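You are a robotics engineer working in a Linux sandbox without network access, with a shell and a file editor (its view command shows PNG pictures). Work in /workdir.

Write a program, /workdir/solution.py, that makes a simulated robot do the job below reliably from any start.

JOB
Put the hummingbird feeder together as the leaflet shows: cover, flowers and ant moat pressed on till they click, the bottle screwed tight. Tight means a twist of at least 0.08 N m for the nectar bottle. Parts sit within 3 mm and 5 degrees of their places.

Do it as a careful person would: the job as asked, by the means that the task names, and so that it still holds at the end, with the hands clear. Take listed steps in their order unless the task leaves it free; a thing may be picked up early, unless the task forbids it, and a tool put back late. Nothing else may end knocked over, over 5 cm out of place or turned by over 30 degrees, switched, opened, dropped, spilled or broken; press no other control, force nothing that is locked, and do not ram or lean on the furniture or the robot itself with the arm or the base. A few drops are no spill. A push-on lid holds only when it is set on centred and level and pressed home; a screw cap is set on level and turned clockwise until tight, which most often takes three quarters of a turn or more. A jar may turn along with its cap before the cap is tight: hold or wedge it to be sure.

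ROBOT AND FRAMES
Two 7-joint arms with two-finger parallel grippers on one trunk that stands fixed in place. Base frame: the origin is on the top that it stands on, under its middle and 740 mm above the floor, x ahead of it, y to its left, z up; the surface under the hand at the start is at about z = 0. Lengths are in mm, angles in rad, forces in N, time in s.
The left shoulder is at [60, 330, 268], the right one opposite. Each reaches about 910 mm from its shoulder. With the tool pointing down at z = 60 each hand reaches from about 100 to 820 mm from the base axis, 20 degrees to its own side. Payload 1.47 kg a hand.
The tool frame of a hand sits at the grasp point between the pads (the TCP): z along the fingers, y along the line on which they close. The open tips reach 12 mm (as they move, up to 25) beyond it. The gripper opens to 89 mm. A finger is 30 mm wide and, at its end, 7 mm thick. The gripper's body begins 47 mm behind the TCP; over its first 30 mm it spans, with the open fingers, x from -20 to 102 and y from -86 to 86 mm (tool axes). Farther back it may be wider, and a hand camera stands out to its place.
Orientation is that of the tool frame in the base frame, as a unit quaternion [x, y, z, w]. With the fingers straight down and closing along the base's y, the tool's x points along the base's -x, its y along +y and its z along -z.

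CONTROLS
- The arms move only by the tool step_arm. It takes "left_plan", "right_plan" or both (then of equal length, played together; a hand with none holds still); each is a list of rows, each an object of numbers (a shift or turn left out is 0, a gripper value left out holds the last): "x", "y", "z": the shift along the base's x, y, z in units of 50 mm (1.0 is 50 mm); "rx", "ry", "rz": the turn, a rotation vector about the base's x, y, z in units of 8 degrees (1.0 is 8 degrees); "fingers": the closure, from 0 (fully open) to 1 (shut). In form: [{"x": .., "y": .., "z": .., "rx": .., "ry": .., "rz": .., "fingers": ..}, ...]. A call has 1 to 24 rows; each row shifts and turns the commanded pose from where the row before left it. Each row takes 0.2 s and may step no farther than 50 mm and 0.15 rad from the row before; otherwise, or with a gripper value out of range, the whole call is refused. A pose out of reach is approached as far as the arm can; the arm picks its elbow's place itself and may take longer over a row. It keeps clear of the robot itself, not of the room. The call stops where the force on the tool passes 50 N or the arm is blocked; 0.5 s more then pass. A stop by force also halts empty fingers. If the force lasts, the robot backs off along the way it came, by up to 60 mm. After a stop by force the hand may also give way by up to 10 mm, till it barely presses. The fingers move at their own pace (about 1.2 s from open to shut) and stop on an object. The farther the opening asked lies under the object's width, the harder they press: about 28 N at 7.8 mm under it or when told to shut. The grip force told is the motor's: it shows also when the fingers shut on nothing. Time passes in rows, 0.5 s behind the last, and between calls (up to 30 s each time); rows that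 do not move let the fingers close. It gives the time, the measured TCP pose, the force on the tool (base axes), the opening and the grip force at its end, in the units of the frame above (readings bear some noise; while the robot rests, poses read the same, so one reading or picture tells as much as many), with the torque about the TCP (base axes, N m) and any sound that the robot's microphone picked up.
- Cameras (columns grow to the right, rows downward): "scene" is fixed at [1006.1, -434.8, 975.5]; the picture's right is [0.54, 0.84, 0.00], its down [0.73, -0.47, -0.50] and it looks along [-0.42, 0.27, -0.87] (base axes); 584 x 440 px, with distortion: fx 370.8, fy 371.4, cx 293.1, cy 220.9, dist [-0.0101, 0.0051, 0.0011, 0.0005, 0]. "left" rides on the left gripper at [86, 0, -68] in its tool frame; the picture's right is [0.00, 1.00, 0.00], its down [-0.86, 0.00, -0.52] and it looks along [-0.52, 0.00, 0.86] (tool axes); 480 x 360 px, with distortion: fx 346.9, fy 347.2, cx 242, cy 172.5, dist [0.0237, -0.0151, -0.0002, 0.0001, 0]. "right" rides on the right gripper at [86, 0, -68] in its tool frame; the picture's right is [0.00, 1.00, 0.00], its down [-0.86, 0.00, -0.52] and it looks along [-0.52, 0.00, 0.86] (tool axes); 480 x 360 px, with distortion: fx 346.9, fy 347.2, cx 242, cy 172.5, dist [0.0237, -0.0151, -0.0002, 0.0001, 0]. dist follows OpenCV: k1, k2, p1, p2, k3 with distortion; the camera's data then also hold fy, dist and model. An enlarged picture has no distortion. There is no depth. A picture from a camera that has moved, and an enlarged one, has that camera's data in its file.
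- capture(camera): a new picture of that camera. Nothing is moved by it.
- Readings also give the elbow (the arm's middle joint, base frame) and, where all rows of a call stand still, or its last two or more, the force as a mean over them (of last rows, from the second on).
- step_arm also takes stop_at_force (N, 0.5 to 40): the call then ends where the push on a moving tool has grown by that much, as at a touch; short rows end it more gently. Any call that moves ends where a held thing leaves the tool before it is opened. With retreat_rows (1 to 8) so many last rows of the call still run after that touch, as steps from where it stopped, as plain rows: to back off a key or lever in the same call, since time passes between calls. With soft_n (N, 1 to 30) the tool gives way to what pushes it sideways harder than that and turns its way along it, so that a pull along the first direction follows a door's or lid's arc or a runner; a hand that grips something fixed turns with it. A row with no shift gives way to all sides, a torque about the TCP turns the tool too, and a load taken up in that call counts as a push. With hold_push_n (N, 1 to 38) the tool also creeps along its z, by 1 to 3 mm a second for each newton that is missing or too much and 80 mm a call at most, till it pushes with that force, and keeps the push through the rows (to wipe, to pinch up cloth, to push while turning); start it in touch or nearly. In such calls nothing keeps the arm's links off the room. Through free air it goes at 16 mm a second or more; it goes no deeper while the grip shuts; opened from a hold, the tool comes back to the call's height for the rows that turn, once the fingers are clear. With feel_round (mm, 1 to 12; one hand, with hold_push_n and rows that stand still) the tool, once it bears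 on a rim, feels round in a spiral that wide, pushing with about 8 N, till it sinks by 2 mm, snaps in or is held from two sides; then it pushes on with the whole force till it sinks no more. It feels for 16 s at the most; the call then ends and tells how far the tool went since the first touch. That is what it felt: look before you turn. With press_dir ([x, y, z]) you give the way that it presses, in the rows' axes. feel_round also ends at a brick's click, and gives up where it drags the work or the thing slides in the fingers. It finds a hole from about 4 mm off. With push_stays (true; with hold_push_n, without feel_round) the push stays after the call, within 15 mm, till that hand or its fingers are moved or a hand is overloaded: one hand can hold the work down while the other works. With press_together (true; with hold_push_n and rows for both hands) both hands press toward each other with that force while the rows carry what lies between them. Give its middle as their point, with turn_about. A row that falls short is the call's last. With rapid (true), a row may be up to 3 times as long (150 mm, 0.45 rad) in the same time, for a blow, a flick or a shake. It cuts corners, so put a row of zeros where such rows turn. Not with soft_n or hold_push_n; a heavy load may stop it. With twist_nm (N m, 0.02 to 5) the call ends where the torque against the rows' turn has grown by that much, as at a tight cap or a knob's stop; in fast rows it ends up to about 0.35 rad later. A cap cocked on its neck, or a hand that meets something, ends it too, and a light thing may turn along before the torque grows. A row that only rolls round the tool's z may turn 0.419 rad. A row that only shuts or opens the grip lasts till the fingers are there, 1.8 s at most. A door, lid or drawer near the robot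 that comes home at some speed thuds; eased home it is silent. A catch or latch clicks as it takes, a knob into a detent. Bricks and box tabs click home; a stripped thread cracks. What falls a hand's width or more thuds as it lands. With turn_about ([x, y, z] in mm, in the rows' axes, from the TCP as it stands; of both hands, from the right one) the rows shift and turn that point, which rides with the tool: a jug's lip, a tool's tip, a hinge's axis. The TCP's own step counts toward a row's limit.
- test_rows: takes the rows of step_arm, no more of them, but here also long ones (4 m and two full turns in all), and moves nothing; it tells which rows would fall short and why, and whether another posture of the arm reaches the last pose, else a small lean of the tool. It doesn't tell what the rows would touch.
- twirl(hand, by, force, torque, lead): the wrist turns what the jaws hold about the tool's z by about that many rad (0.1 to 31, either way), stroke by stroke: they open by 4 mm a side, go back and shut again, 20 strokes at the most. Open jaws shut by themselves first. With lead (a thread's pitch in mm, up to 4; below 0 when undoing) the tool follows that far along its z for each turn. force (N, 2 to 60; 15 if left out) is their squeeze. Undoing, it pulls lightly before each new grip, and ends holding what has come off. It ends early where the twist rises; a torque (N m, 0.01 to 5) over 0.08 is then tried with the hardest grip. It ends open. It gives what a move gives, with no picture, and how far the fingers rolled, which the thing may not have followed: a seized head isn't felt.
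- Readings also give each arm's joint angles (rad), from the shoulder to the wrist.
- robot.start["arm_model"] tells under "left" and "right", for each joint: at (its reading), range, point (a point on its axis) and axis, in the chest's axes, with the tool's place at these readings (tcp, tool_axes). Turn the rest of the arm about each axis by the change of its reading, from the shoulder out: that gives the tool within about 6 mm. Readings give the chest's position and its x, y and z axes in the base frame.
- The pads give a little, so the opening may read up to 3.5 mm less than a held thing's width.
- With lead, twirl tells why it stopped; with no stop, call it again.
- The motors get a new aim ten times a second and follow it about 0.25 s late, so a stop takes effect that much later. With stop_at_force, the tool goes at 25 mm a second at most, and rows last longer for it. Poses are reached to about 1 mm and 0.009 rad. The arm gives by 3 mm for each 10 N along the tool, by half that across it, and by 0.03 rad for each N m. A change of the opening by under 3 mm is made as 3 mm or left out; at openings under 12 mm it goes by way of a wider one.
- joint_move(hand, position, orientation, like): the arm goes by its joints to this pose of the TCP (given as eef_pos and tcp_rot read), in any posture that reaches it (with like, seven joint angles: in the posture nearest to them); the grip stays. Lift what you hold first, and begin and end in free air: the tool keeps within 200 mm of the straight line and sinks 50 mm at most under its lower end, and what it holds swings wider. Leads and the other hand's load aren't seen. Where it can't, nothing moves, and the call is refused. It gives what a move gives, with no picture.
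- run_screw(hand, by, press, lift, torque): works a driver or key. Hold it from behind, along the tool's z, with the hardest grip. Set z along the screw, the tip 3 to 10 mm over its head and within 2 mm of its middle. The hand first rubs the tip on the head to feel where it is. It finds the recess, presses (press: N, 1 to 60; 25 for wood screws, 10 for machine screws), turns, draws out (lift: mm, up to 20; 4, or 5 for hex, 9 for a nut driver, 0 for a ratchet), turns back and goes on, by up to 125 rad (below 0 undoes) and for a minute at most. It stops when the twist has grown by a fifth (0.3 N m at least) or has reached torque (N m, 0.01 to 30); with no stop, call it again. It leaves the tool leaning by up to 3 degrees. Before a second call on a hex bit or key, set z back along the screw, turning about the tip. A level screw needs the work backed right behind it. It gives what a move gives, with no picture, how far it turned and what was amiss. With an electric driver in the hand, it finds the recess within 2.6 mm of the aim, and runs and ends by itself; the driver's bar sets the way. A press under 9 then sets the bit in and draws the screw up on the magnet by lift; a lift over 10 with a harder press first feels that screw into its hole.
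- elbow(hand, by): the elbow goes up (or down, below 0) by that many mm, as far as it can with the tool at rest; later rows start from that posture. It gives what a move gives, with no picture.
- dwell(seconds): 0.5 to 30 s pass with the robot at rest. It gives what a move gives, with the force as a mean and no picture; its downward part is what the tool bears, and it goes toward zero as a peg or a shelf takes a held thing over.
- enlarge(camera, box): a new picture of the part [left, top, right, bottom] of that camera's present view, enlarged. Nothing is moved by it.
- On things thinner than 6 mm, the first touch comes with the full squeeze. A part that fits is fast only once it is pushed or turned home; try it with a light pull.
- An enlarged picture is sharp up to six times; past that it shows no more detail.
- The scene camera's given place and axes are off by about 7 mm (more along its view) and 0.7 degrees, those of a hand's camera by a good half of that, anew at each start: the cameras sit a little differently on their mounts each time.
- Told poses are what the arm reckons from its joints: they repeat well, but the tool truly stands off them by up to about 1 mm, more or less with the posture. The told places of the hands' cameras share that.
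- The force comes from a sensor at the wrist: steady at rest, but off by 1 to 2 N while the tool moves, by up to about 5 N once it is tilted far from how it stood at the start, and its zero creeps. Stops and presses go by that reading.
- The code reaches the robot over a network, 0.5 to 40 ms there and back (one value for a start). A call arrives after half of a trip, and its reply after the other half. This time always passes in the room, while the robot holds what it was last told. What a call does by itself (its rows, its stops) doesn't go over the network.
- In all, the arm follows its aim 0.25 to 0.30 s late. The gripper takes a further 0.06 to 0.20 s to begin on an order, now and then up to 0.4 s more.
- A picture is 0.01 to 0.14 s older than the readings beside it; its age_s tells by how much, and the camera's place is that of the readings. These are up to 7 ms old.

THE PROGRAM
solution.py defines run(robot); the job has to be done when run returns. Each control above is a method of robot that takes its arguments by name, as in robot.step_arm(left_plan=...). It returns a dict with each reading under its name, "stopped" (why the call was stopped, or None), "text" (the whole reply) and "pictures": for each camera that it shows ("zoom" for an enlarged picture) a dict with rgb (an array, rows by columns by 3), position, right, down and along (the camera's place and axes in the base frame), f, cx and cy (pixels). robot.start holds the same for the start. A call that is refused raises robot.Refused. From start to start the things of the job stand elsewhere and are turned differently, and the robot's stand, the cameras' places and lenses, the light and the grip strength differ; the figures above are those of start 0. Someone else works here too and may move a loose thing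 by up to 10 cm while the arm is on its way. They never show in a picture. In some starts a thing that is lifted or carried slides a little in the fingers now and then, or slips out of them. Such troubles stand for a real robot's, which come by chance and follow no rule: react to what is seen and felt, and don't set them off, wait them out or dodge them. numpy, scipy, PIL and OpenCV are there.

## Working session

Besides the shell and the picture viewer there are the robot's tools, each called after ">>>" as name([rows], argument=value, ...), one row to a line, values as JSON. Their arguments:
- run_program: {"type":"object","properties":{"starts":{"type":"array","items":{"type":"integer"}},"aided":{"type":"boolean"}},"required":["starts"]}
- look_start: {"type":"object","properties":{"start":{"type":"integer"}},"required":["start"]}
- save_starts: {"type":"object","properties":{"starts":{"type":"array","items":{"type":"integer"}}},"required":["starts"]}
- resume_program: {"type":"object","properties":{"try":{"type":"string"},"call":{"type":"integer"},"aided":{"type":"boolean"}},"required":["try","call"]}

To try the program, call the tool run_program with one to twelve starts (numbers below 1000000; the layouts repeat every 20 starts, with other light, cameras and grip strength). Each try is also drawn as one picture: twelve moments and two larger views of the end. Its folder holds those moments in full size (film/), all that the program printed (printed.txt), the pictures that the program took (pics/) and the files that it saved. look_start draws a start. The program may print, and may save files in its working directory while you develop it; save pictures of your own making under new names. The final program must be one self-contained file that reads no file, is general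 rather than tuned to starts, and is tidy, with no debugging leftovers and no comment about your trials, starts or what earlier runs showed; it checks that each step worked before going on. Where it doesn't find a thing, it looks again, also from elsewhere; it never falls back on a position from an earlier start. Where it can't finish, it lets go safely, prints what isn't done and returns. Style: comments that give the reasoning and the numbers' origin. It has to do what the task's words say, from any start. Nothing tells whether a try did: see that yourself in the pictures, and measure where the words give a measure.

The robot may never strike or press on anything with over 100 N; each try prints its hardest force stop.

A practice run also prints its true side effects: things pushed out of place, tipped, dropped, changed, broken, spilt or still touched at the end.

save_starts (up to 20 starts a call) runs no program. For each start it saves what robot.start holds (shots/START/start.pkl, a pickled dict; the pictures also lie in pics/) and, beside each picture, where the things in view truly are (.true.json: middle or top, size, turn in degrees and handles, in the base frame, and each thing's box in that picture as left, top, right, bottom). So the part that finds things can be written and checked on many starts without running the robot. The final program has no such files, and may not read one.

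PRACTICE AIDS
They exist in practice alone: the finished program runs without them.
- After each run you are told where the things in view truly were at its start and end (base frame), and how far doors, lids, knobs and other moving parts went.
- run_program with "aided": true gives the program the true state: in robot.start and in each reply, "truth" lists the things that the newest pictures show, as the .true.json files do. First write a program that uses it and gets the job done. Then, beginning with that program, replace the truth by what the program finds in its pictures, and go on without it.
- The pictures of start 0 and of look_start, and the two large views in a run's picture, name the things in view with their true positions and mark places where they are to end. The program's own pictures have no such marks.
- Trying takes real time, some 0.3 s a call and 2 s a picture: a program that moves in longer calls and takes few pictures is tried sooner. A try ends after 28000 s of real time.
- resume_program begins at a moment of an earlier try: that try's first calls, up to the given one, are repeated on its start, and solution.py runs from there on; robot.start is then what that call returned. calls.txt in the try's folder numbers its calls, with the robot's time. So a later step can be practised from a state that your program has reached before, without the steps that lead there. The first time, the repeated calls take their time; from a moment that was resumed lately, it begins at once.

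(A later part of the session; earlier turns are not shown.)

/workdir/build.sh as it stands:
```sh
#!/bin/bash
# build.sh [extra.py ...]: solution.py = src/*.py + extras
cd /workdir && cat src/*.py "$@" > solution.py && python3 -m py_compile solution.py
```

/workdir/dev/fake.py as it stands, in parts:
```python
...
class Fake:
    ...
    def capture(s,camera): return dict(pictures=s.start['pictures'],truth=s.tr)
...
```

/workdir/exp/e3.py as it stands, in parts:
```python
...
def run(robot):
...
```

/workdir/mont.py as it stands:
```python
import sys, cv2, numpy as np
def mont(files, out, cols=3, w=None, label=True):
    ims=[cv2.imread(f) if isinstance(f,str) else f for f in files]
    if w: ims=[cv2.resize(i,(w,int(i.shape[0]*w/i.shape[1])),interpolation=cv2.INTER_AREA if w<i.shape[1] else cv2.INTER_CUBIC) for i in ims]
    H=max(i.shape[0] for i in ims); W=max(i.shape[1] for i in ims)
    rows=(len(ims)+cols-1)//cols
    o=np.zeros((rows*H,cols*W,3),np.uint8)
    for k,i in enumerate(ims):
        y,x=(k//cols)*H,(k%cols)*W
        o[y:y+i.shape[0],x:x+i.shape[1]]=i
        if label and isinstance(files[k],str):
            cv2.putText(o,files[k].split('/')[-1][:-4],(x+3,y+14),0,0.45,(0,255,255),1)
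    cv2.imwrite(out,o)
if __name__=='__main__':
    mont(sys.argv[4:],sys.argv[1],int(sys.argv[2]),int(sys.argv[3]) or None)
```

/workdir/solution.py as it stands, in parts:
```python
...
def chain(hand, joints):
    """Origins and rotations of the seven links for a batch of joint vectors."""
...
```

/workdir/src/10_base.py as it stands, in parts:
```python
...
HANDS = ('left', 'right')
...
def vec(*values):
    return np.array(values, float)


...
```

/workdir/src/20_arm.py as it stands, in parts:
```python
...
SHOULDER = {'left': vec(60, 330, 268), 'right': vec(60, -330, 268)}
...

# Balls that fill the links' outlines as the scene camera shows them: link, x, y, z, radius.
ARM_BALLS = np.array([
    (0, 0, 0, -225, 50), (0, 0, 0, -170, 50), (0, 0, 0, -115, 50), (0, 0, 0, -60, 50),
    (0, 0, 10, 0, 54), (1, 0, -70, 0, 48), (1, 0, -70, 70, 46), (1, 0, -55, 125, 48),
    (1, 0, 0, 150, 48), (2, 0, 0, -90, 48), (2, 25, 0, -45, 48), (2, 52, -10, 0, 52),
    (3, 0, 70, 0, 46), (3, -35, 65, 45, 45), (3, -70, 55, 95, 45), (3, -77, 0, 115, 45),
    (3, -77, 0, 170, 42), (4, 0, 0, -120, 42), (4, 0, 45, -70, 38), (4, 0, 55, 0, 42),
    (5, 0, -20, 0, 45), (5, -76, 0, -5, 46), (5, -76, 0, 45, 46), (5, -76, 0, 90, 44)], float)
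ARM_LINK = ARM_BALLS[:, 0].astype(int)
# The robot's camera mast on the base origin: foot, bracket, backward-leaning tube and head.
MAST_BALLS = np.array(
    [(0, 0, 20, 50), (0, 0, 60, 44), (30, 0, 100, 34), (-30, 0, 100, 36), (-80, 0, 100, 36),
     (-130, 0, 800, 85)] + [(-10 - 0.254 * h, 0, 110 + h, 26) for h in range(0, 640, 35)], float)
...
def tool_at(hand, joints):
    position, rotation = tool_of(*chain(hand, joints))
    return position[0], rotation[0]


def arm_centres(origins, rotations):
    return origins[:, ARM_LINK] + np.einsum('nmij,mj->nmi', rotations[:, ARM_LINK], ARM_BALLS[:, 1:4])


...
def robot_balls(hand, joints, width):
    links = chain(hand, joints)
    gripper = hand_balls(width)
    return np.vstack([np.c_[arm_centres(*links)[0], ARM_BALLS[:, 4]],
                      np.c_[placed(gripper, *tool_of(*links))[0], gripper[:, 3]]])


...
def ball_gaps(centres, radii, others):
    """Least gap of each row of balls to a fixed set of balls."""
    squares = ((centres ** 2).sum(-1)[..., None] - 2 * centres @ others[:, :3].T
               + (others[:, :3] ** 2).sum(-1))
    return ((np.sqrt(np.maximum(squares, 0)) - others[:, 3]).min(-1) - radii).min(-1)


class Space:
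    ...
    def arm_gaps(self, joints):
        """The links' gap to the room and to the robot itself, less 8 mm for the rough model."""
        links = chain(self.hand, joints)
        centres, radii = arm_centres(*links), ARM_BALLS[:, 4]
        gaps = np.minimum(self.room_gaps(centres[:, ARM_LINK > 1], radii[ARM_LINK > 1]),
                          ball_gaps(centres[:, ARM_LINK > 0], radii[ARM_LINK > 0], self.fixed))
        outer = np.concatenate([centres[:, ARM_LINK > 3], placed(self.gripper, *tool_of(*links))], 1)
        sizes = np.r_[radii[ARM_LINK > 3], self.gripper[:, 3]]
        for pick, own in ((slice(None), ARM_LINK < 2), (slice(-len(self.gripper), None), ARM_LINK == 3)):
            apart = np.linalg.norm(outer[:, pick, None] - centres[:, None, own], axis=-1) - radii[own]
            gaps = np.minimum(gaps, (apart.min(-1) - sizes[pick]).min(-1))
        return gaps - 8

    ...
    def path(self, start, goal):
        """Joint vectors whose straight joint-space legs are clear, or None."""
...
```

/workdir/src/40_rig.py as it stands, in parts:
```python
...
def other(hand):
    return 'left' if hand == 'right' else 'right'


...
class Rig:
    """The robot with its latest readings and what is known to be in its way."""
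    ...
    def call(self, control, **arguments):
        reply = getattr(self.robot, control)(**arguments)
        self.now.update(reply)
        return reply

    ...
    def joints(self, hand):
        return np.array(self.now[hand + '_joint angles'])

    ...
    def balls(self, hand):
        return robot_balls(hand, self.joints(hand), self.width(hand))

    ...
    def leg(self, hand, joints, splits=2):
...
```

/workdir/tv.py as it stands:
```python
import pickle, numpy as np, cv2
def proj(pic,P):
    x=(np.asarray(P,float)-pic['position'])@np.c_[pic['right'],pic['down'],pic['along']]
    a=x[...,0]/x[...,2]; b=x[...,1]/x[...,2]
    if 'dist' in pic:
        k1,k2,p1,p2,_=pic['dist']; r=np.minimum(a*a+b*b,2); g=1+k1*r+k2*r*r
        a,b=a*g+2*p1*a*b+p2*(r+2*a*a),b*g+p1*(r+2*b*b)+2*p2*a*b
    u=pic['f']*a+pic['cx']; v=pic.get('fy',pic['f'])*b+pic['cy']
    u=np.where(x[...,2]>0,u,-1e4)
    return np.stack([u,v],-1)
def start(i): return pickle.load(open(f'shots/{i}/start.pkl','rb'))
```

View /workdir/runs/006_start3/film.png

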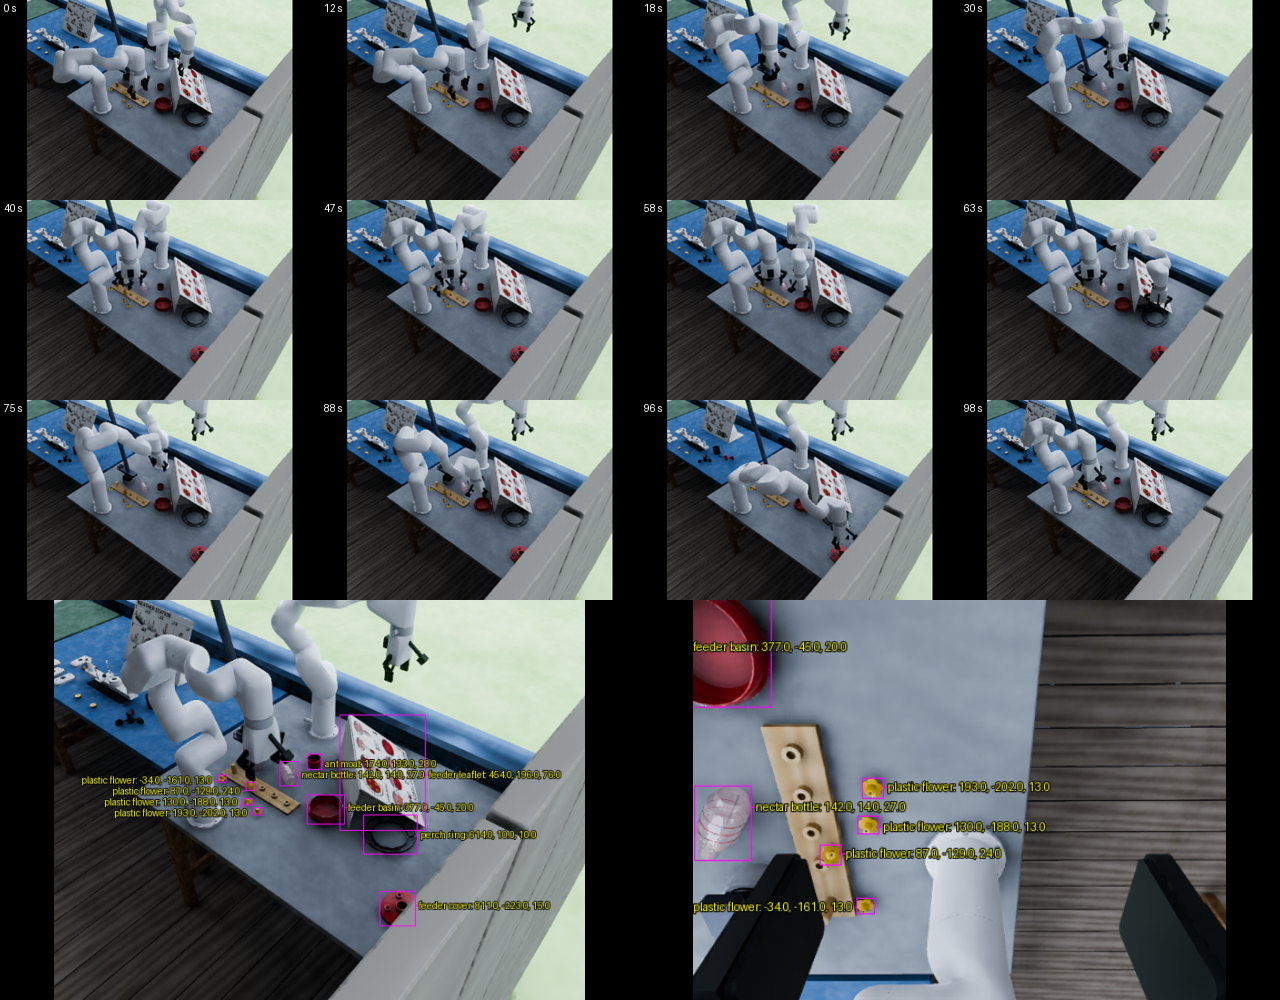

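```bash
cd /workdir && ls runs/006_start3/film && sed -n 38,46p runs/006_start3/calls.txt && cat > dev/t_blk.py <<'EOF'
import pickle, numpy as np
exec(open('/workdir/solution.py').read())
np.set_printoptions(precision=2,suppress=True,linewidth=170)
D=pickle.load(open('/workdir/runs/006_start3/data.pkl','rb'))
for v in D['views']:
    if v['tag'] in('scene','wide'): print(v['tag'],v['joints'],v.get('thing',{}).get('centre'))
print([ (t['name'],t['centre']) for t in D['truth']])
EOF
python3 dev/t_blk.py | head -5; tail -n 12 runs/006_start3/printed.txt | cut -c1-300
```

```text
00_0s.png
01_12s.png
02_18s.png
03_30s.png
04_40s.png
05_47s.png
06_58s.png
07_63s.png
08_75s.png
09_88s.png
10_96s.png
11_98s.png
38 31.6 s capture
39 33.2 s joint_move
40 33.2 s capture
41 34.9 s joint_move
42 36.4 s joint_move
43 37.8 s joint_move
44 37.9 s capture
45 37.9 s enlarge
46 39.8 s joint_move
scene {'left': array([-0.02, -0.5 ,  0.01,  2.01,  0.01,  1.62,  1.56]), 'right': array([ 0.  , -0.5 , -0.  ,  2.02,  0.  ,  1.62, -2.36])} None
wide {'left': array([ 1.49,  0.14,  0.  ,  2.23, -0.01,  0.78,  0.98]), 'right': array([ 0.01, -0.5 , -0.  ,  2.01,  0.  ,  1.63, -2.36])} [87.0, -129.0, 24.0]
wide {'left': array([ 1.41,  0.33,  0.01,  1.99, -0.01,  0.83,  1.42]), 'right': array([ 0.01, -0.5 , -0.  ,  2.01,  0.  ,  1.63, -2.36])} [130.0, -188.0, 13.0]
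wide {'left': array([ 1.29,  0.43,  0.04,  1.84, -0.02,  0.87, -0.23]), 'right': array([ 0.01, -0.5 , -0.  ,  2.01,  0.  ,  1.63, -2.35])} [193.0, -202.0, 13.0]
wide {'left': array([ 0.85,  0.24,  0.07,  1.95, -0.02,  0.95, -0.64]), 'right': array([ 0.01, -0.5 , -0.  ,  2.01,  0.  ,  1.63, -2.36])} [377.0, -45.0, 20.0]
plastic flower [ -34. -161.   13.] left 0 the left arm was stopped: stopped (right hand): the arm was blocked; the commanded pose is now the measured one
perch ring [614.  10.  10.] left 1 the left hand finds no way there
```

```bash
cd /workdir && cat > dev/t_blk.py <<'EOF'
import pickle, numpy as np, sys
src=open('/workdir/dev/fake.py').read().split("os.chdir")[0]
exec(src)
np.set_printoptions(precision=2,suppress=True,linewidth=170)
D=pickle.load(open('/workdir/runs/006_start3/data.pkl','rb'))
f=Fake(3); f.tr=D['truth']; f.start['truth']=f.tr
jm=f.joint_move
def j2(hand,position,orientation,like):
    a=f.q[hand]; b=np.array(like); o=robot_balls(other(hand),f.q[other(hand)],89)
    g=[ball_gaps(B[None,:,:3],B[:,3],o)[0] for B in (robot_balls(hand,a+(b-a)*t,89) for t in np.linspace(0,1,20))]
    if 9<=f.n<16: print(f.n,hand,b,np.array(position),round(min(g)))
    return jm(hand,position,orientation,like)
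f.joint_move=j2
os.chdir('/tmp'); run(f)
EOF
python3 dev/t_blk.py; python3 mont.py v/a.png 2 800 runs/006_start3/film/04_40s.png runs/006_start3/film/05_47s.png
```

```text
9 right [ 0.   -0.5   0.    2.01  0.    1.63 -2.36] [ 380. -330.  400.] 469
10 left [ 0.65 -0.33  0.15  2.28 -0.46  1.63  0.92] [331.43 210.56 278.7 ] 256
11 left [ 1.27  0.32  0.5   2.06 -0.21  0.81  0.85] [ -29.34 -169.08  104.66] 24
12 left [1.67 0.3  0.   2.13 0.35 0.72 1.4 ] [ -23.45 -161.     80.11] 28
13 left [ 1.49  0.13  0.    2.24 -0.    0.78  1.5 ] [  96.33 -129.    115.66] 48
14 left [ 1.52  0.16  0.    2.28 -0.    0.7   0.47] [  84.48 -124.58   91.78] 71
15 left [ 1.43  0.35  0.    1.96 -0.    0.83  0.38] [ 134.66 -196.08  104.66] 34
perch ring [614.  10.  10.] left 1 the left hand finds no way there
```

View /workdir/v/a.png

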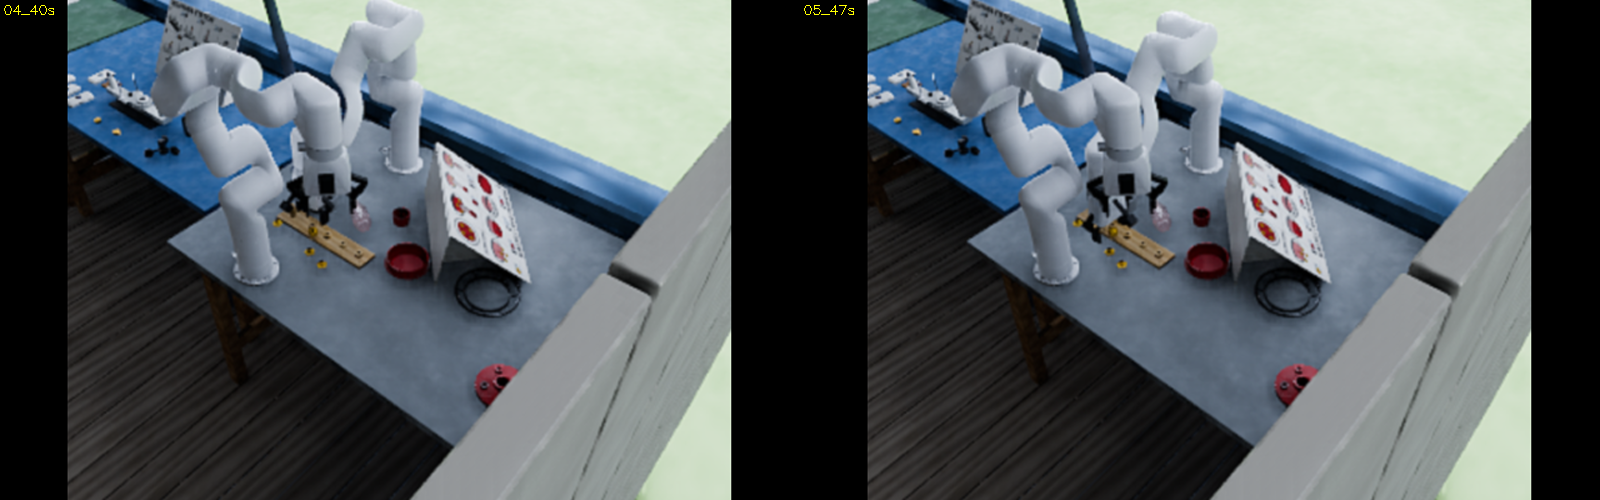

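```bash
cd /workdir && cat > exp/e4.py <<'EOF'

def run(robot):
    np.set_printoptions(precision=3,suppress=True,linewidth=170)
    print({k:v for k,v in robot.start.items() if k in('stopped','time_s','left_joint angles','right_joint angles','right_eef_pos')})
    rig=Rig(robot); a=rig.joints('left'); b=vec(1.27,0.32,0.5,2.06,-0.21,0.81,0.85)
    for t in (0.4,0.6,0.7,0.8,0.9,1.0):
        q=a+(b-a)*t
        try: rig.leg('left',q)
        except Failed as e: print(e)
        n=rig.now; B=rig.balls('left')
        print(t,n['time_s'],rig.joints('left')-q,n['left_force'],n['right_eef_pos'],n['right_force'],round(ball_gaps(B[None,:,:3],B[:,3],rig.balls('right'))[0]),round(ball_gaps(B[None,:,:3],B[:,3],MAST_BALLS)[0]))
    rig.capture('scene'); rig.capture('right')
EOF
./build.sh exp/e4.py
```

```text
(no output)
```

>>> resume_program(try="runs/006_start3", call=41, aided=true)

```text
start 3: the program ran to its end; ended at 41 s after 14 calls; force stops 0; side effects: none; picture: runs/007_start3/film.png
truly, at the start (base frame, mm): feeder basin middle [377.0, -45.0, 20.0], turned -107.0 degrees; perch ring middle [614.0, 10.0, 10.0], turned 92.0 degrees; feeder cover middle [811.0, -223.0, 15.0], turned 89.0 degrees; plastic flower middle [-34.0, -161.0, 13.0], turned -63.0 degrees; plastic flower middle [193.0, -202.0, 13.0], turned 98.0 degrees; plastic flower middle [130.0, -188.0, 13.0], turned 43.0 degrees; plastic flower middle [87.0, -129.0, 24.0], turned 119.0 degrees; nectar bottle middle [142.0, 14.0, 27.0], turned 146.0 degrees; ant moat middle [242.0, 94.0, 28.0], turned -87.0 degrees; feeder leaflet middle [454.0, 196.0, 76.0], turned -48.0 degrees
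truly, at the end (base frame, mm): feeder basin middle [377.0, -45.0, 20.0], turned -107.0 degrees; perch ring middle [614.0, 10.0, 10.0], turned 92.0 degrees; feeder cover middle [811.0, -223.0, 15.0], turned 89.0 degrees; plastic flower middle [-34.0, -161.0, 13.0], turned -63.0 degrees; plastic flower middle [193.0, -202.0, 13.0], turned 98.0 degrees; plastic flower middle [130.0, -188.0, 13.0], turned 43.0 degrees; plastic flower middle [87.0, -129.0, 24.0], turned 119.0 degrees; nectar bottle middle [142.0, 14.0, 27.0], turned 146.0 degrees; ant moat middle [242.0, 94.0, 28.0], turned -87.0 degrees; drying board middle [110.0, -108.0, 28.0], turned 0.0 degrees
{'stopped': None, 'time_s': 34.9, 'left_joint angles': [0.606, -0.33, 0.192, 2.283, -0.447, 1.621, 0.913], 'right_eef_pos': [380.2, -329.9, 400.4], 'right_joint angles': [0.007, -0.497, -0.005, 2.012, -0.002, 1.625, -2.36]}
0.4 36.0 [-0.085  0.004  0.085 -0.004  0.003  0.003 -0.005] [0.0, 0.1, 0.0] [380.1, -330.1, 400.4] [0.0, 0.0, -0.2] 151 190
0.6 37.1 [-0.124  0.001  0.126  0.003 -0.007 -0.003  0.003] [-0.3, 0.1, 0.1] [380.1, -330.3, 400.4] [0.0, -0.1, -0.1] 138 132
0.7 38.0 [-0.012  0.004  0.013 -0.005 -0.003  0.005  0.004] [0.0, 0.1, 0.1] [380.1, -330.2, 400.4] [-0.1, 0.0, -0.1] 97 106
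0.8 39.6 [-0.041 -0.012  0.023  0.003 -0.017  0.023  0.013] [-0.1, 0.1, 0.1] [380.1, -330.2, 400.4] [0.0, -0.1, -0.2] 76 84
0.9 39.6 [-0.108 -0.077 -0.008  0.026 -0.04   0.104  0.02 ] [-0.1, 0.1, 0.1] [380.1, -330.2, 400.4] [0.0, -0.1, -0.2] 76 84
1.0 41.2 [-0.001  0.001  0.004 -0.002 -0.001  0.003  0.002] [-0.3, -0.4, 0.2] [379.9, -330.3, 400.3] [0.0, -0.1, -0.1] 28 32
```

```bash
cd /workdir && cat > exp/e4.py <<'EOF'

def run(robot):
    np.set_printoptions(precision=3,suppress=True,linewidth=170)
    rig=Rig(robot); a=rig.joints('left'); b=vec(1.27,0.32,0.5,2.06,-0.21,0.81,0.85)
    for t in (1.0,0.0,0.7,0.8,0.9,0.85,0.95):
        q=a+(b-a)*t; p,R=tool_at('left',q)
        try: r=rig.call('joint_move',hand='left',position=p.tolist(),like=q.tolist(),orientation=Rotation.from_matrix(R).as_quat().tolist())
        except robot.Refused as e: print(t,'REF',e); continue
        n=rig.now; B=rig.balls('left')
        print(t,r['text'].split('\n')[0][:200],n['time_s'],rig.joints('left')-q,n['left_force'],n['right_eef_pos'],n['right_force'],round(ball_gaps(B[None,:,:3],B[:,3],rig.balls('right'))[0]),round(ball_gaps(B[None,:,:3],B[:,3],MAST_BALLS)[0]))
EOF
./build.sh exp/e4.py
```

```text
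(no output)
```

>>> resume_program(try="runs/006_start3", call=41, aided=true)

```text
start 3: the program ran to its end; ended at 40 s after 7 calls; force stops 0; side effects: none; picture: runs/008_start3/film.png
truly, at the start (base frame, mm): feeder basin middle [377.0, -45.0, 20.0], turned -107.0 degrees; perch ring middle [614.0, 10.0, 10.0], turned 92.0 degrees; feeder cover middle [811.0, -223.0, 15.0], turned 89.0 degrees; plastic flower middle [-34.0, -161.0, 13.0], turned -63.0 degrees; plastic flower middle [193.0, -202.0, 13.0], turned 98.0 degrees; plastic flower middle [130.0, -188.0, 13.0], turned 43.0 degrees; plastic flower middle [87.0, -129.0, 24.0], turned 119.0 degrees; nectar bottle middle [142.0, 14.0, 27.0], turned 146.0 degrees; ant moat middle [242.0, 94.0, 28.0], turned -87.0 degrees; feeder leaflet middle [454.0, 196.0, 76.0], turned -48.0 degrees
truly, at the end (base frame, mm): feeder basin middle [377.0, -45.0, 20.0], turned -107.0 degrees; perch ring middle [614.0, 10.0, 10.0], turned 92.0 degrees; feeder cover middle [811.0, -223.0, 15.0], turned 89.0 degrees; plastic flower middle [-34.0, -161.0, 13.0], turned -63.0 degrees; plastic flower middle [193.0, -202.0, 13.0], turned 98.0 degrees; plastic flower middle [130.0, -188.0, 13.0], turned 43.0 degrees; plastic flower middle [87.0, -129.0, 24.0], turned 119.0 degrees; nectar bottle middle [142.0, 14.0, 27.0], turned 146.0 degrees; ant moat middle [242.0, 94.0, 28.0], turned -87.0 degrees; drying board middle [110.0, -108.0, 28.0], turned 0.0 degrees; feeder leaflet middle [454.0, 196.0, 76.0], turned -48.0 degrees
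1.0 time_s: 36.5 36.5 [-0.115 -0.072 -0.004  0.041 -0.162  0.195  0.   ] [0.1, -0.2, 0.1] [379.6, -328.3, 401.3] [0.1, 0.0, 0.1] 56 56
0.0 time_s: 38.1 38.1 [-0.016 -0.003  0.012  0.002  0.005 -0.005 -0.009] [0.2, 0.0, 0.2] [379.6, -328.3, 400.3] [0.1, 0.1, -0.2] 256 206
0.7 time_s: 39.5 39.5 [-0.019  0.008  0.021 -0.005 -0.007  0.008  0.009] [-0.4, 0.1, -0.4] [379.5, -328.8, 400.3] [0.0, 0.0, 0.0] 97 106
0.8 REF it found no way there; nothing moved
0.9 REF it found no way there; nothing moved
0.85 REF it found no way there; nothing moved
0.95 REF it found no way there; nothing moved
```

```bash
cd /workdir && cat > dev/t_blk2.py <<'EOF'
import numpy as np
exec(open('/workdir/solution.py').read())
np.set_printoptions(precision=2,suppress=True,linewidth=170)
a=vec(0.606, -0.33, 0.192, 2.283, -0.447, 1.621, 0.913); b=vec(1.27,0.32,0.5,2.06,-0.21,0.81,0.85)
r=robot_balls('right',vec(0.007, -0.497, -0.005, 2.012, -0.002, 1.625, -2.36),89)
for t in (0.6,0.7,0.775,0.8,0.85,0.9,0.95,1):
    q=a+(b-a)*t; B=robot_balls('left',q,89); o,_=chain('left',q)
    d=np.linalg.norm(B[:,None,:3]-r[None,:,:3],axis=-1)-B[:,None,3]-r[None,:,3]; i,j=np.unravel_index(d.argmin(),d.shape)
    e=np.linalg.norm(B[:,None,:3]-MAST_BALLS[None,:,:3],axis=-1)-B[:,None,3]-MAST_BALLS[None,:,3]; k,l=np.unravel_index(e.argmin(),e.shape)
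    print(t,tool_at('left',q)[0].round(),'elbow',o[0,3].round(),'wrist',o[0,5].round(),'|',round(d.min()),i,B[i].round(),r[j].round(),'|',round(e.min()),k,B[k].round(),MAST_BALLS[l].round())
EOF
python3 dev/t_blk2.py; ls runs/007_start3/pics runs/008_start3/film; python3 mont.py v/a.png 3 600 runs/007_start3/pics/*scene.png runs/007_start3/pics/*right.png runs/008_start3/film/0[2-4]*
```

```text
0.6 [194. -74. 166.] elbow [ 79. 264. 558.] wrist [137. -53. 417.] | 138 42 [ 160. -111.  278.   40.] [  60. -320.  268.   54.] | 132 46 [ 159. -101.  143.    4.] [ 30.   0. 100.  34.]
0.7 [ 145. -108.  148.] elbow [ 82. 246. 553.] wrist [105. -70. 401.] | 98 42 [ 114. -136.  264.   40.] [  60. -320.  268.   54.] | 106 20 [ 85. -68. 397.  45.] [-72.   0. 355.  26.]
0.775 [ 105. -129.  136.] elbow [ 83. 233. 548.] wrist [ 79. -80. 388.] | 77 42 [  77. -151.  254.   40.] [  60. -320.  268.   54.] | 85 20 [ 59. -77. 386.  45.] [-72.   0. 355.  26.]
0.8 [  91. -135.  132.] elbow [ 83. 228. 547.] wrist [ 70. -83. 384.] | 72 42 [  65. -155.  250.   40.] [  60. -320.  268.   54.] | 78 20 [ 51. -80. 382.  45.] [-72.   0. 355.  26.]
0.85 [  63. -146.  124.] elbow [ 82. 219. 543.] wrist [ 52. -88. 376.] | 48 26 [ 108. -219.  198.   23.] [  60. -330.  208.   50.] | 65 20 [ 33. -84. 374.  45.] [-72.   0. 355.  26.]
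0.9 [  33. -156.  117.] elbow [ 81. 210. 540.] wrist [ 34. -92. 367.] | 31 26 [  77. -229.  190.   23.] [  60. -330.  208.   50.] | 52 20 [ 14. -87. 366.  45.] [-72.   0. 355.  26.]
0.95 [   3. -163.  110.] elbow [ 79. 201. 536.] wrist [ 15. -95. 359.] | 24 26 [  46. -237.  183.   23.] [  60. -330.  208.   50.] | 41 20 [ -4. -89. 358.  45.] [-72.   0. 355.  26.]
1 [ -28. -169.  103.] elbow [ 76. 193. 532.] wrist [ -4. -97. 350.] | 27 26 [  15. -243.  176.   23.] [  60. -330.  153.   50.] | 32 20 [-23. -91. 350.  45.] [-72.   0. 355.  26.]
runs/007_start3/pics:
062_scene.json
062_scene.png
063_right.json
063_right.png

runs/008_start3/film:
00_33s.png
01_33s.png
02_33s.png
03_39s.png
04_39s.png
05_39s.png
06_39s.png
07_39s.png
08_39s.png
09_40s.png
10_40s.png
11_40s.png
```

View /workdir/v/a.png

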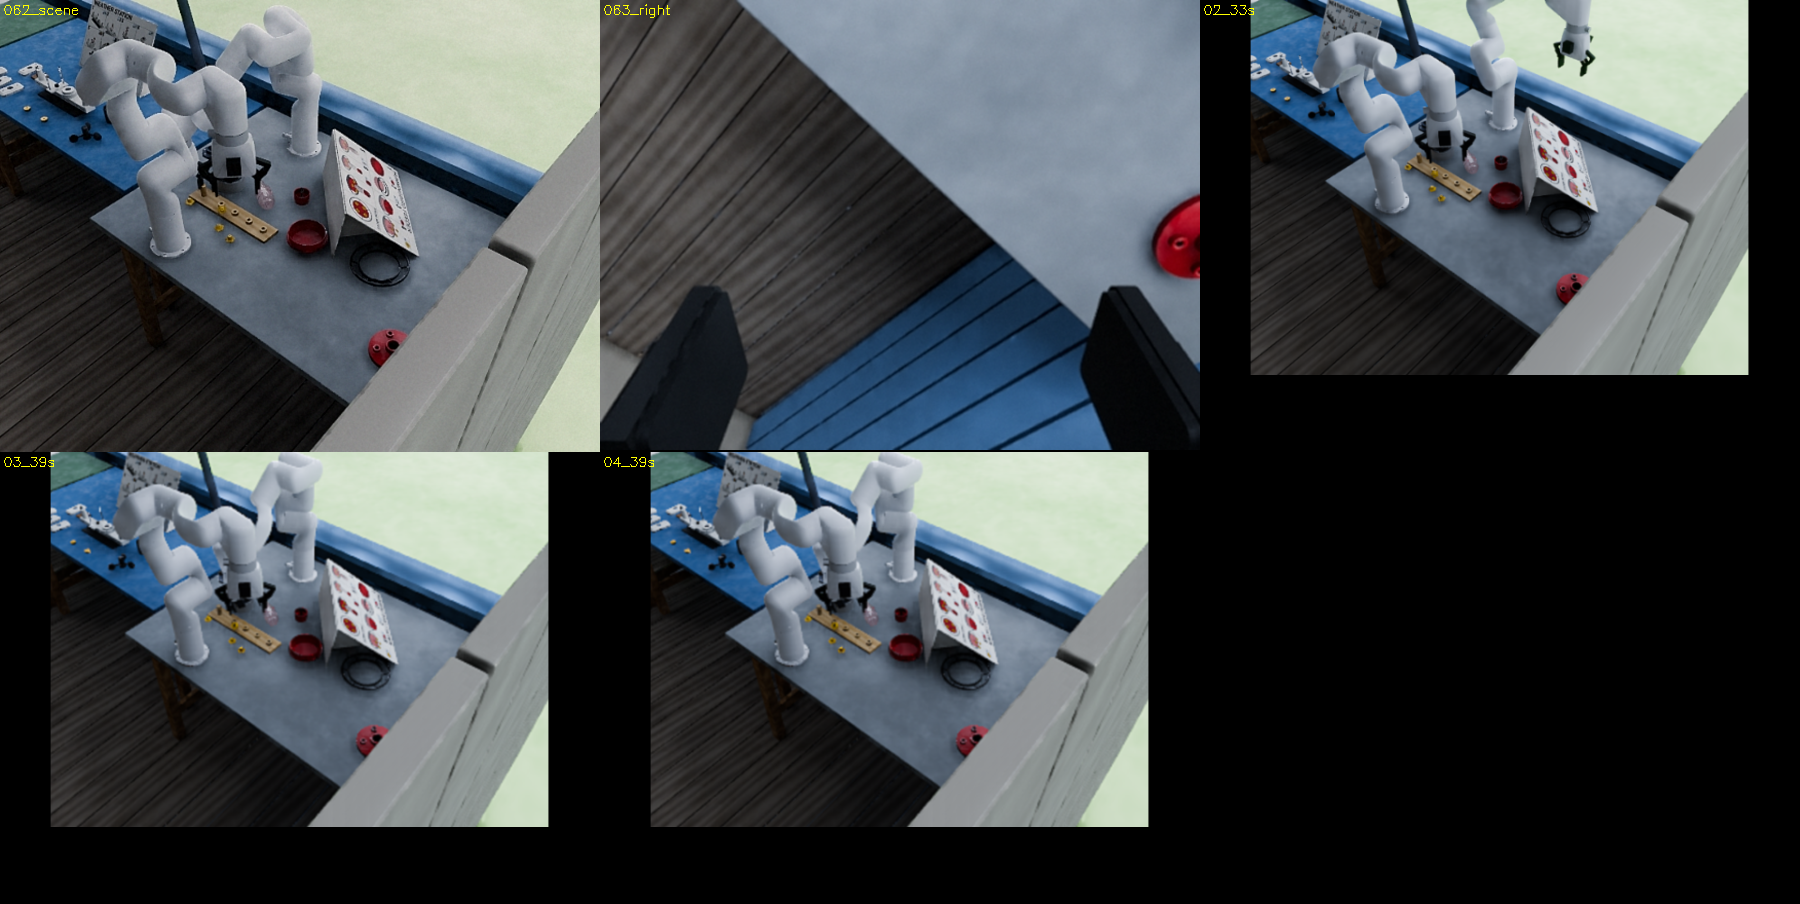

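```bash
cd /workdir && cat > dev/ov.py <<'EOF'
import pickle, numpy as np, sys
exec(open('/workdir/src/10_base.py').read()); exec(open('/workdir/src/20_arm.py').read())
sys.path.insert(0,'/workdir'); from mont import mont
ims=[]
for s in (3,8,19,12):
    D=pickle.load(open(f'/workdir/runs/006_start{s}/data.pkl','rb'))
    v=[v for v in D['views'] if v['tag']=='scene'][0]
    im=cv2.resize(v['rgb'][:,:,::-1],None,fx=2,fy=2)
    B=np.vstack([robot_balls(h,v['joints'][h],89)[:24] for h in HANDS])
    x=(B[:,:3]-v['at'])@v['axes']; uv=x[:,:2]/x[:,2:]*v['focal']+v['middle']
    for u,r in zip(uv,B[:,3]/x[:,2]*v['focal'][0]): cv2.circle(im,tuple((u*2).astype(int)),int(r*2),(0,0,255),1)
    ims.append(im[:640])
mont(ims,'/workdir/v/a.png',2,950)
EOF
python3 dev/ov.py; cat dev/arm_overlay.py | head -30
```

```text
import sys; sys.path.insert(0,'/workdir')
from tv import *
from mont import mont
exec(open('/workdir/exp/base.py').read())
def frames(h,q):
    R=np.eye(3);p=SH[h].copy();F=[]
    for i in range(7):
        p=p+R@OFF[i]; R=R@(ry if i%2 else rz)(q[i]*SG[h][i]); F.append((p,R))
    return F
# link, a, b, radius
CAP=[(0,(0,0,-268),(0,0,-60),48),(0,(0,-20,0),(0,20,0),52),(1,(0,75,0),(0,60,90),46),(1,(0,50,100),(0,0,160),46),(2,(0,0,-130),(52,0,0),48),
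 (3,(0,-65,0),(-50,-55,90),42),(3,(-55,-45,100),(-77.5,0,170),42),(4,(0,0,-170),(0,0,-90),40),(4,(0,0,-90),(0,70,0),38),(5,(0,20,0),(-76,0,0),42),(5,(-76,0,-20),(-76,0,90),42)]
ims=[]
for st in (3,6,15,12,16,4):
    s=start(st); pic=s['pictures']['scene']; im=cv2.resize(pic['rgb'][:,:,::-1],None,fx=2,fy=2,interpolation=cv2.INTER_CUBIC)
    def ball(c,r,col):
        u=proj(pic,c)*2; d=(c-pic['position'])@pic['along']
        if d>50: cv2.circle(im,tuple(np.round(u).astype(int)),int(2*r*pic['f']/d),col,1)
    for h in SH:
        F=frames(h,s[h+'_joint angles'])
        for l,a,b,r in CAP:
            for t in np.linspace(0,1,2):
                ball(F[l][0]+F[l][1]@(np.array(a)*(1-t)+np.array(b)*t),r,[(0,255,0),(0,0,255)][l%2])
    for z in range(0,1001,100): ball(np.array([0,0,z]),5,(0,255,255))
    ims.append(im)
mont(ims,'/workdir/v/a.png',3,680)
```

View /workdir/v/a.png

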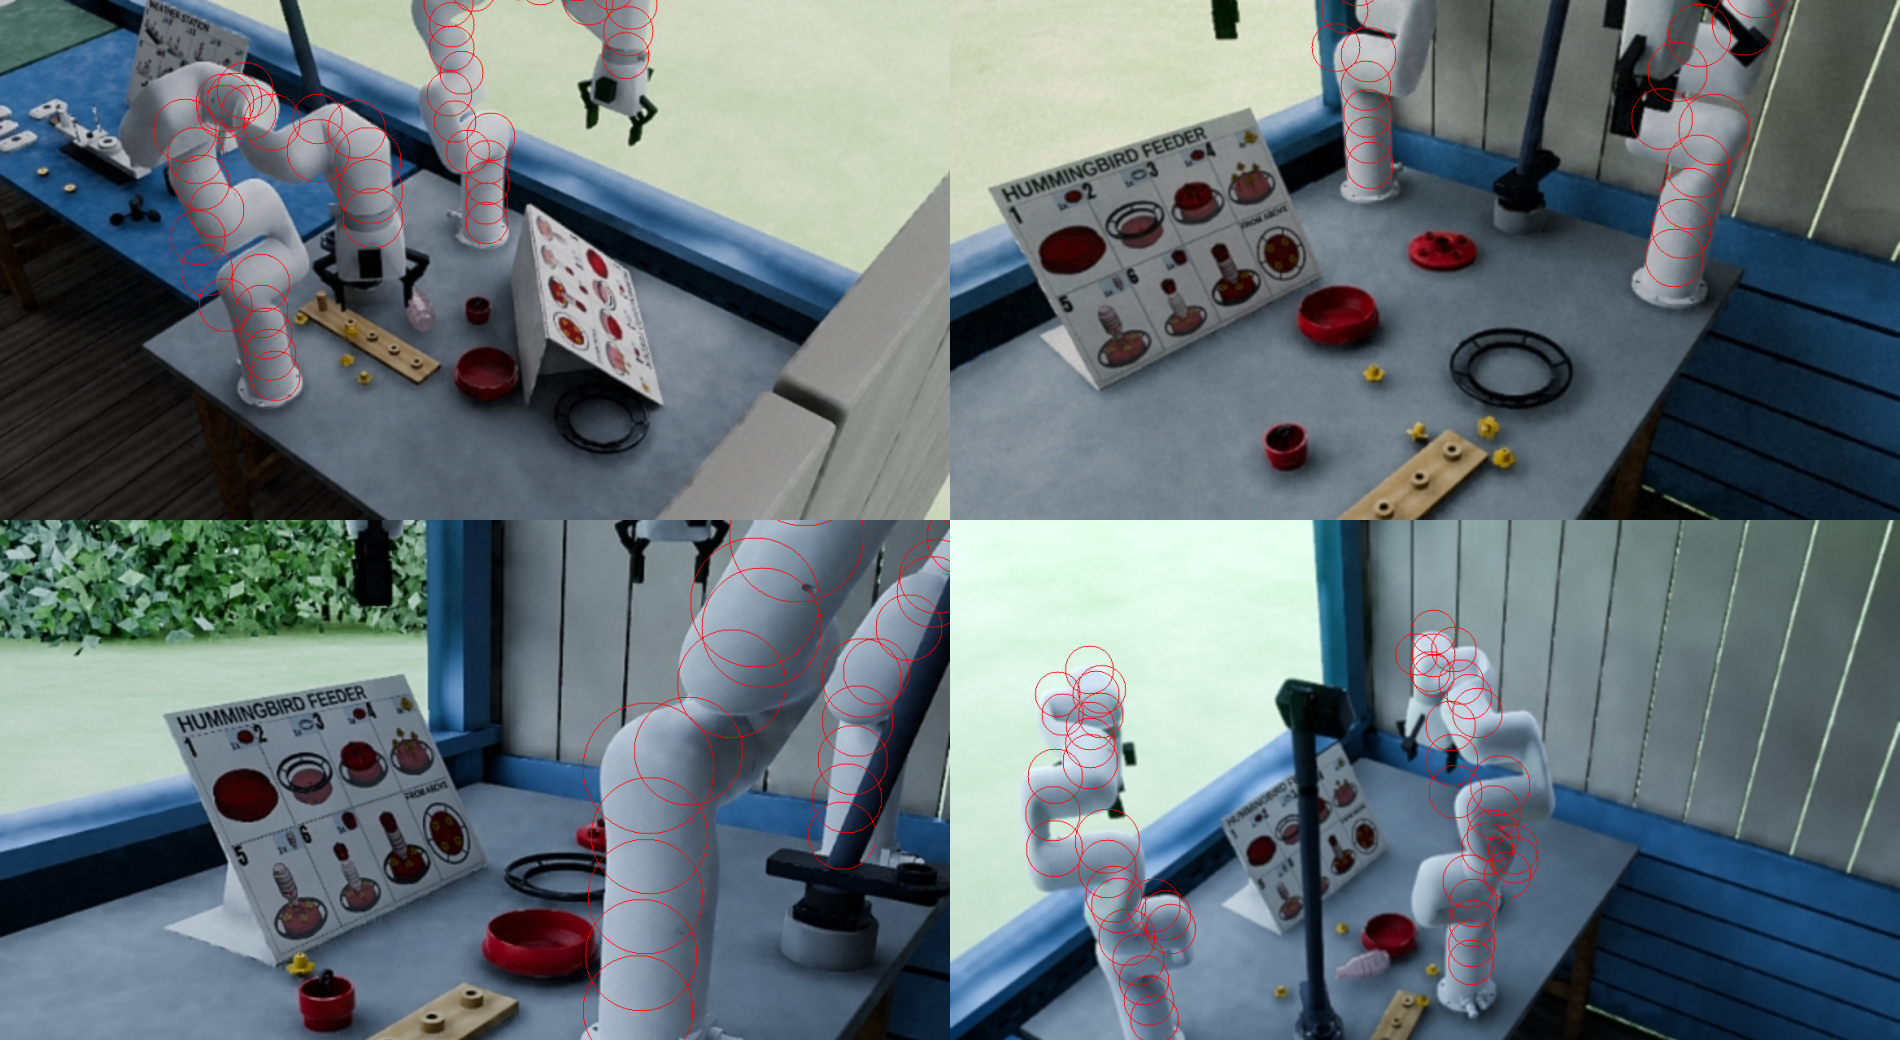

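```bash
cd /workdir && python3 - <<'EOF'
s=open('src/20_arm.py').read()
s=s.replace("# Balls that fill the links' outlines as the scene camera shows them: link, x, y, z, radius.",
"# Balls that fill the left arm's outline as the scene camera shows it: link, x, y, z, radius.\n# The right arm is its mirror image.")
s=s.replace("""def arm_centres(origins, rotations):
    return origins[:, ARM_LINK] + np.einsum('nmij,mj->nmi', rotations[:, ARM_LINK], ARM_BALLS[:, 1:4])""",
"""def arm_centres(hand, origins, rotations):
    offsets = ARM_BALLS[:, 1:4] * vec(1, np.sign(SHOULDER[hand][1]), 1)
    return origins[:, ARM_LINK] + np.einsum('nmij,mj->nmi', rotations[:, ARM_LINK], offsets)""")
s=s.replace("np.c_[arm_centres(*links)[0]","np.c_[arm_centres(hand, *links)[0]").replace("centres, radii = arm_centres(*links)","centres, radii = arm_centres(self.hand, *links)")
open('src/20_arm.py','w').write(s)
EOF
python3 dev/ov.py; ./build.sh; python3 dev/t_blk2.py | cut -c1-150
```

```text
0.6 [194. -74. 166.] elbow [ 79. 264. 558.] wrist [137. -53. 417.] | 92 42 [ 160. -111.  278.   40.] [  60. -260.  268.   48.] | 132 46 [ 159. -101.  
0.7 [ 145. -108.  148.] elbow [ 82. 246. 553.] wrist [105. -70. 401.] | 48 42 [ 114. -136.  264.   40.] [  60. -260.  268.   48.] | 106 20 [ 85. -68. 
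0.775 [ 105. -129.  136.] elbow [ 83. 233. 548.] wrist [ 79. -80. 388.] | 23 42 [  77. -151.  254.   40.] [  60. -260.  268.   48.] | 85 20 [ 59. -77.
0.8 [  91. -135.  132.] elbow [ 83. 228. 547.] wrist [ 70. -83. 384.] | 18 42 [  65. -155.  250.   40.] [  60. -260.  268.   48.] | 78 20 [ 51. -80. 3
0.85 [  63. -146.  124.] elbow [ 82. 219. 543.] wrist [ 52. -88. 376.] | 10 22 [  42. -159.  325.   46.] [  26. -260.  330.   46.] | 65 20 [ 33. -84. 
0.9 [  33. -156.  117.] elbow [ 81. 210. 540.] wrist [ 34. -92. 367.] | 5 22 [  19. -164.  318.   46.] [  26. -260.  330.   46.] | 52 20 [ 14. -87. 36
0.95 [   3. -163.  110.] elbow [ 79. 201. 536.] wrist [ 15. -95. 359.] | 8 22 [  -5. -167.  312.   46.] [  26. -260.  330.   46.] | 41 20 [ -4. -89. 3
1 [ -28. -169.  103.] elbow [ 76. 193. 532.] wrist [ -4. -97. 350.] | 17 22 [ -28. -169.  305.   46.] [  26. -260.  330.   46.] | 32 20 [-23. -91. 350
```

View /workdir/v/a.png

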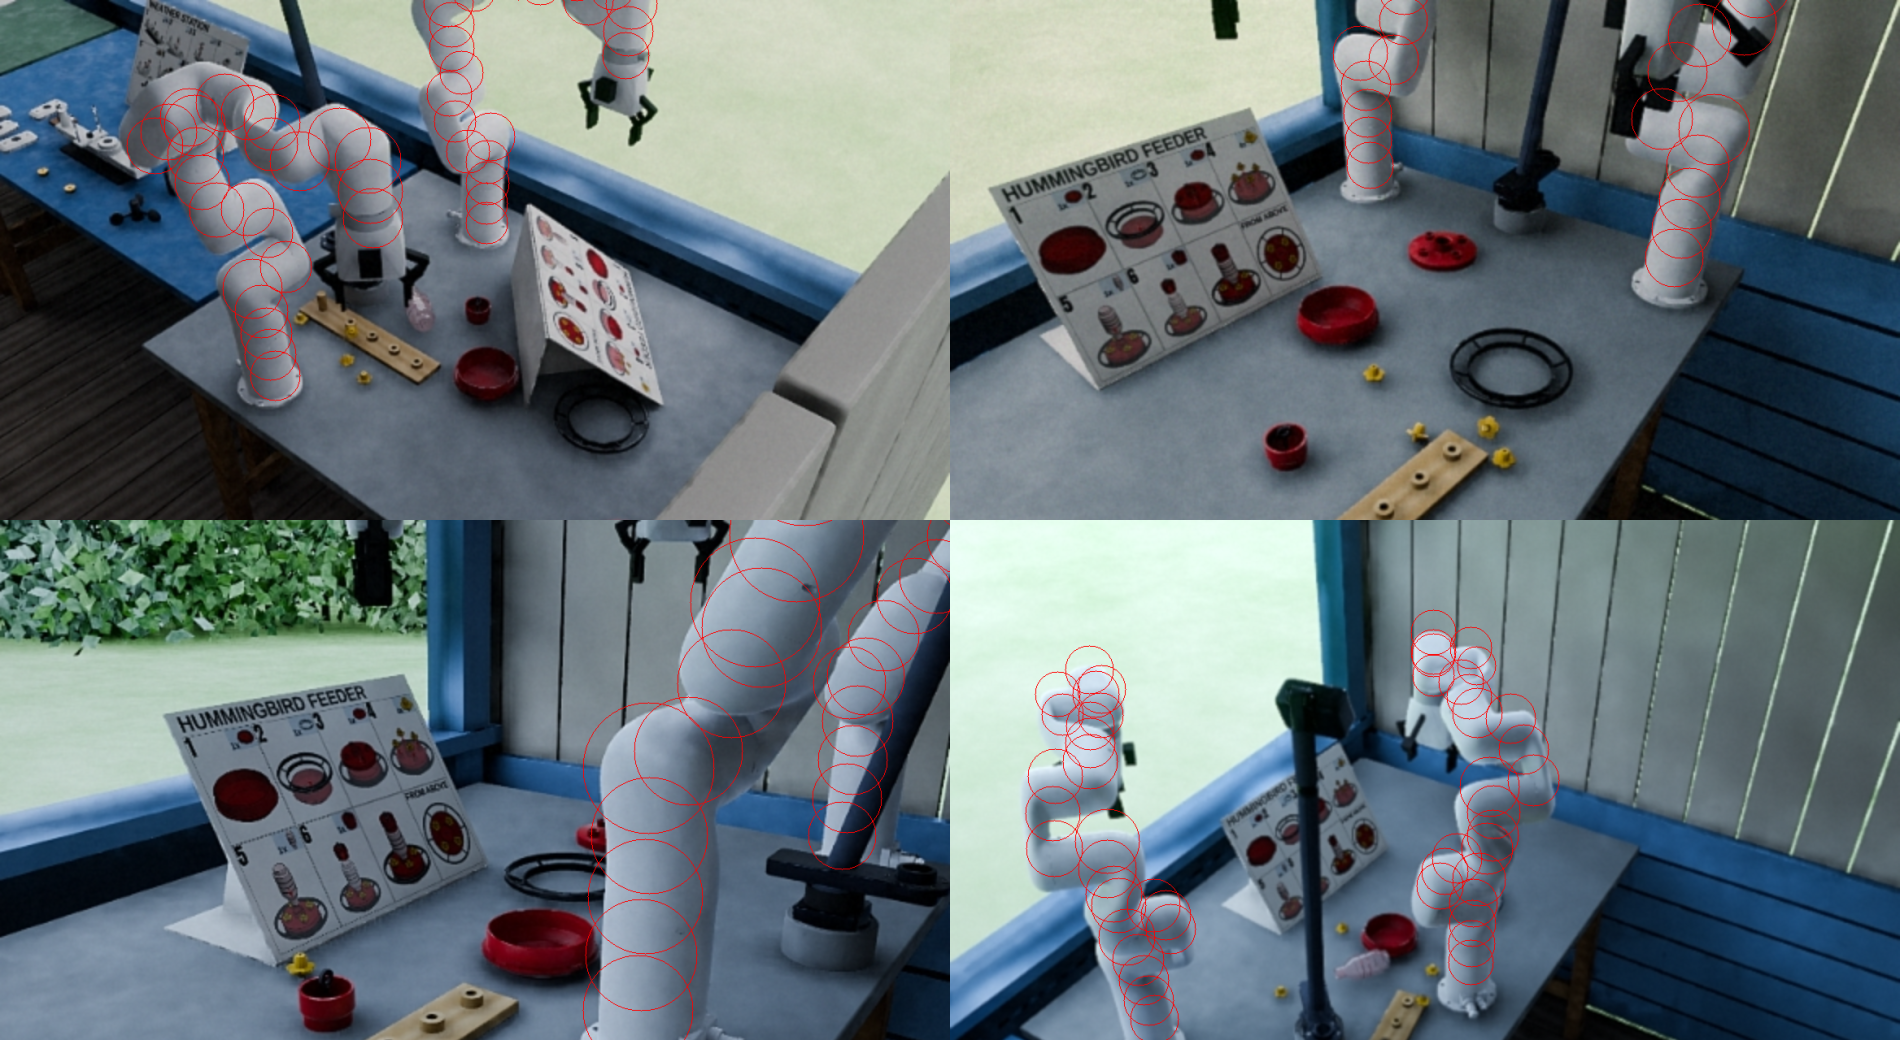

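```bash
cd /workdir && python3 - <<'EOF'
s=open('src/20_arm.py').read()
old=s[s.index("ARM_BALLS = np.array(["):s.index("ARM_LINK =")]
new='''ARM_BALLS = np.array([
    (0, 0, 0, -240, 62), (0, 0, 0, -170, 50), (0, 0, 0, -115, 50), (0, 0, 0, -60, 50),
    (0, 0, 10, 0, 55), (1, 0, -80, 0, 56), (1, 0, -76, 65, 53), (1, 0, -55, 125, 50),
    (1, 0, 0, 150, 48), (2, 0, 0, -90, 48), (2, 25, 0, -45, 48), (2, 52, -10, 0, 54),
    (3, 0, 76, 0, 54), (3, -35, 70, 45, 51), (3, -70, 55, 95, 47), (3, -77, 0, 115, 46),
    (3, -77, 0, 170, 43), (4, 0, 0, -120, 43), (4, 0, 45, -70, 40), (4, 0, 58, 0, 47),
    (5, 0, -20, 0, 47), (5, -76, 0, -5, 49), (5, -76, 0, 45, 47), (5, -76, 0, 90, 45)], float)
'''
open('src/20_arm.py','w').write(s.replace(old,new))
EOF
cat > dev/data.py <<'EOF'
import pickle, glob, sys, numpy as np, cv2
sys.path.insert(0,'/workdir'); from mont import mont
np.set_printoptions(precision=2,suppress=True,linewidth=170)
def load(pat='006_*'):
    return {int(f.split('start')[1].split('/')[0]):pickle.load(open(f,'rb')) for f in sorted(glob.glob(f'/workdir/runs/{pat}/data.pkl'))}
EOF
cat > dev/show.py <<'EOF'
from data import *
A=load(sys.argv[4] if len(sys.argv)>4 else '006_*'); ims=[]
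for s,D in A.items():
    for v in D['views']:
        if v['tag']=='close' and sys.argv[1] in v['thing']['name']:
            im=v['rgb'][:,:,::-1].copy(); cv2.putText(im,f"{s} {v['thing']['tilt']}",(3,14),0,.5,(0,255,255)); ims.append(im)
mont(ims[:int(sys.argv[3])],'/workdir/v/a.png',int(sys.argv[2]),min(480,1920//int(sys.argv[2])))
EOF
cd dev && python3 show.py bottle 4 12
```

```text
(no output)
```

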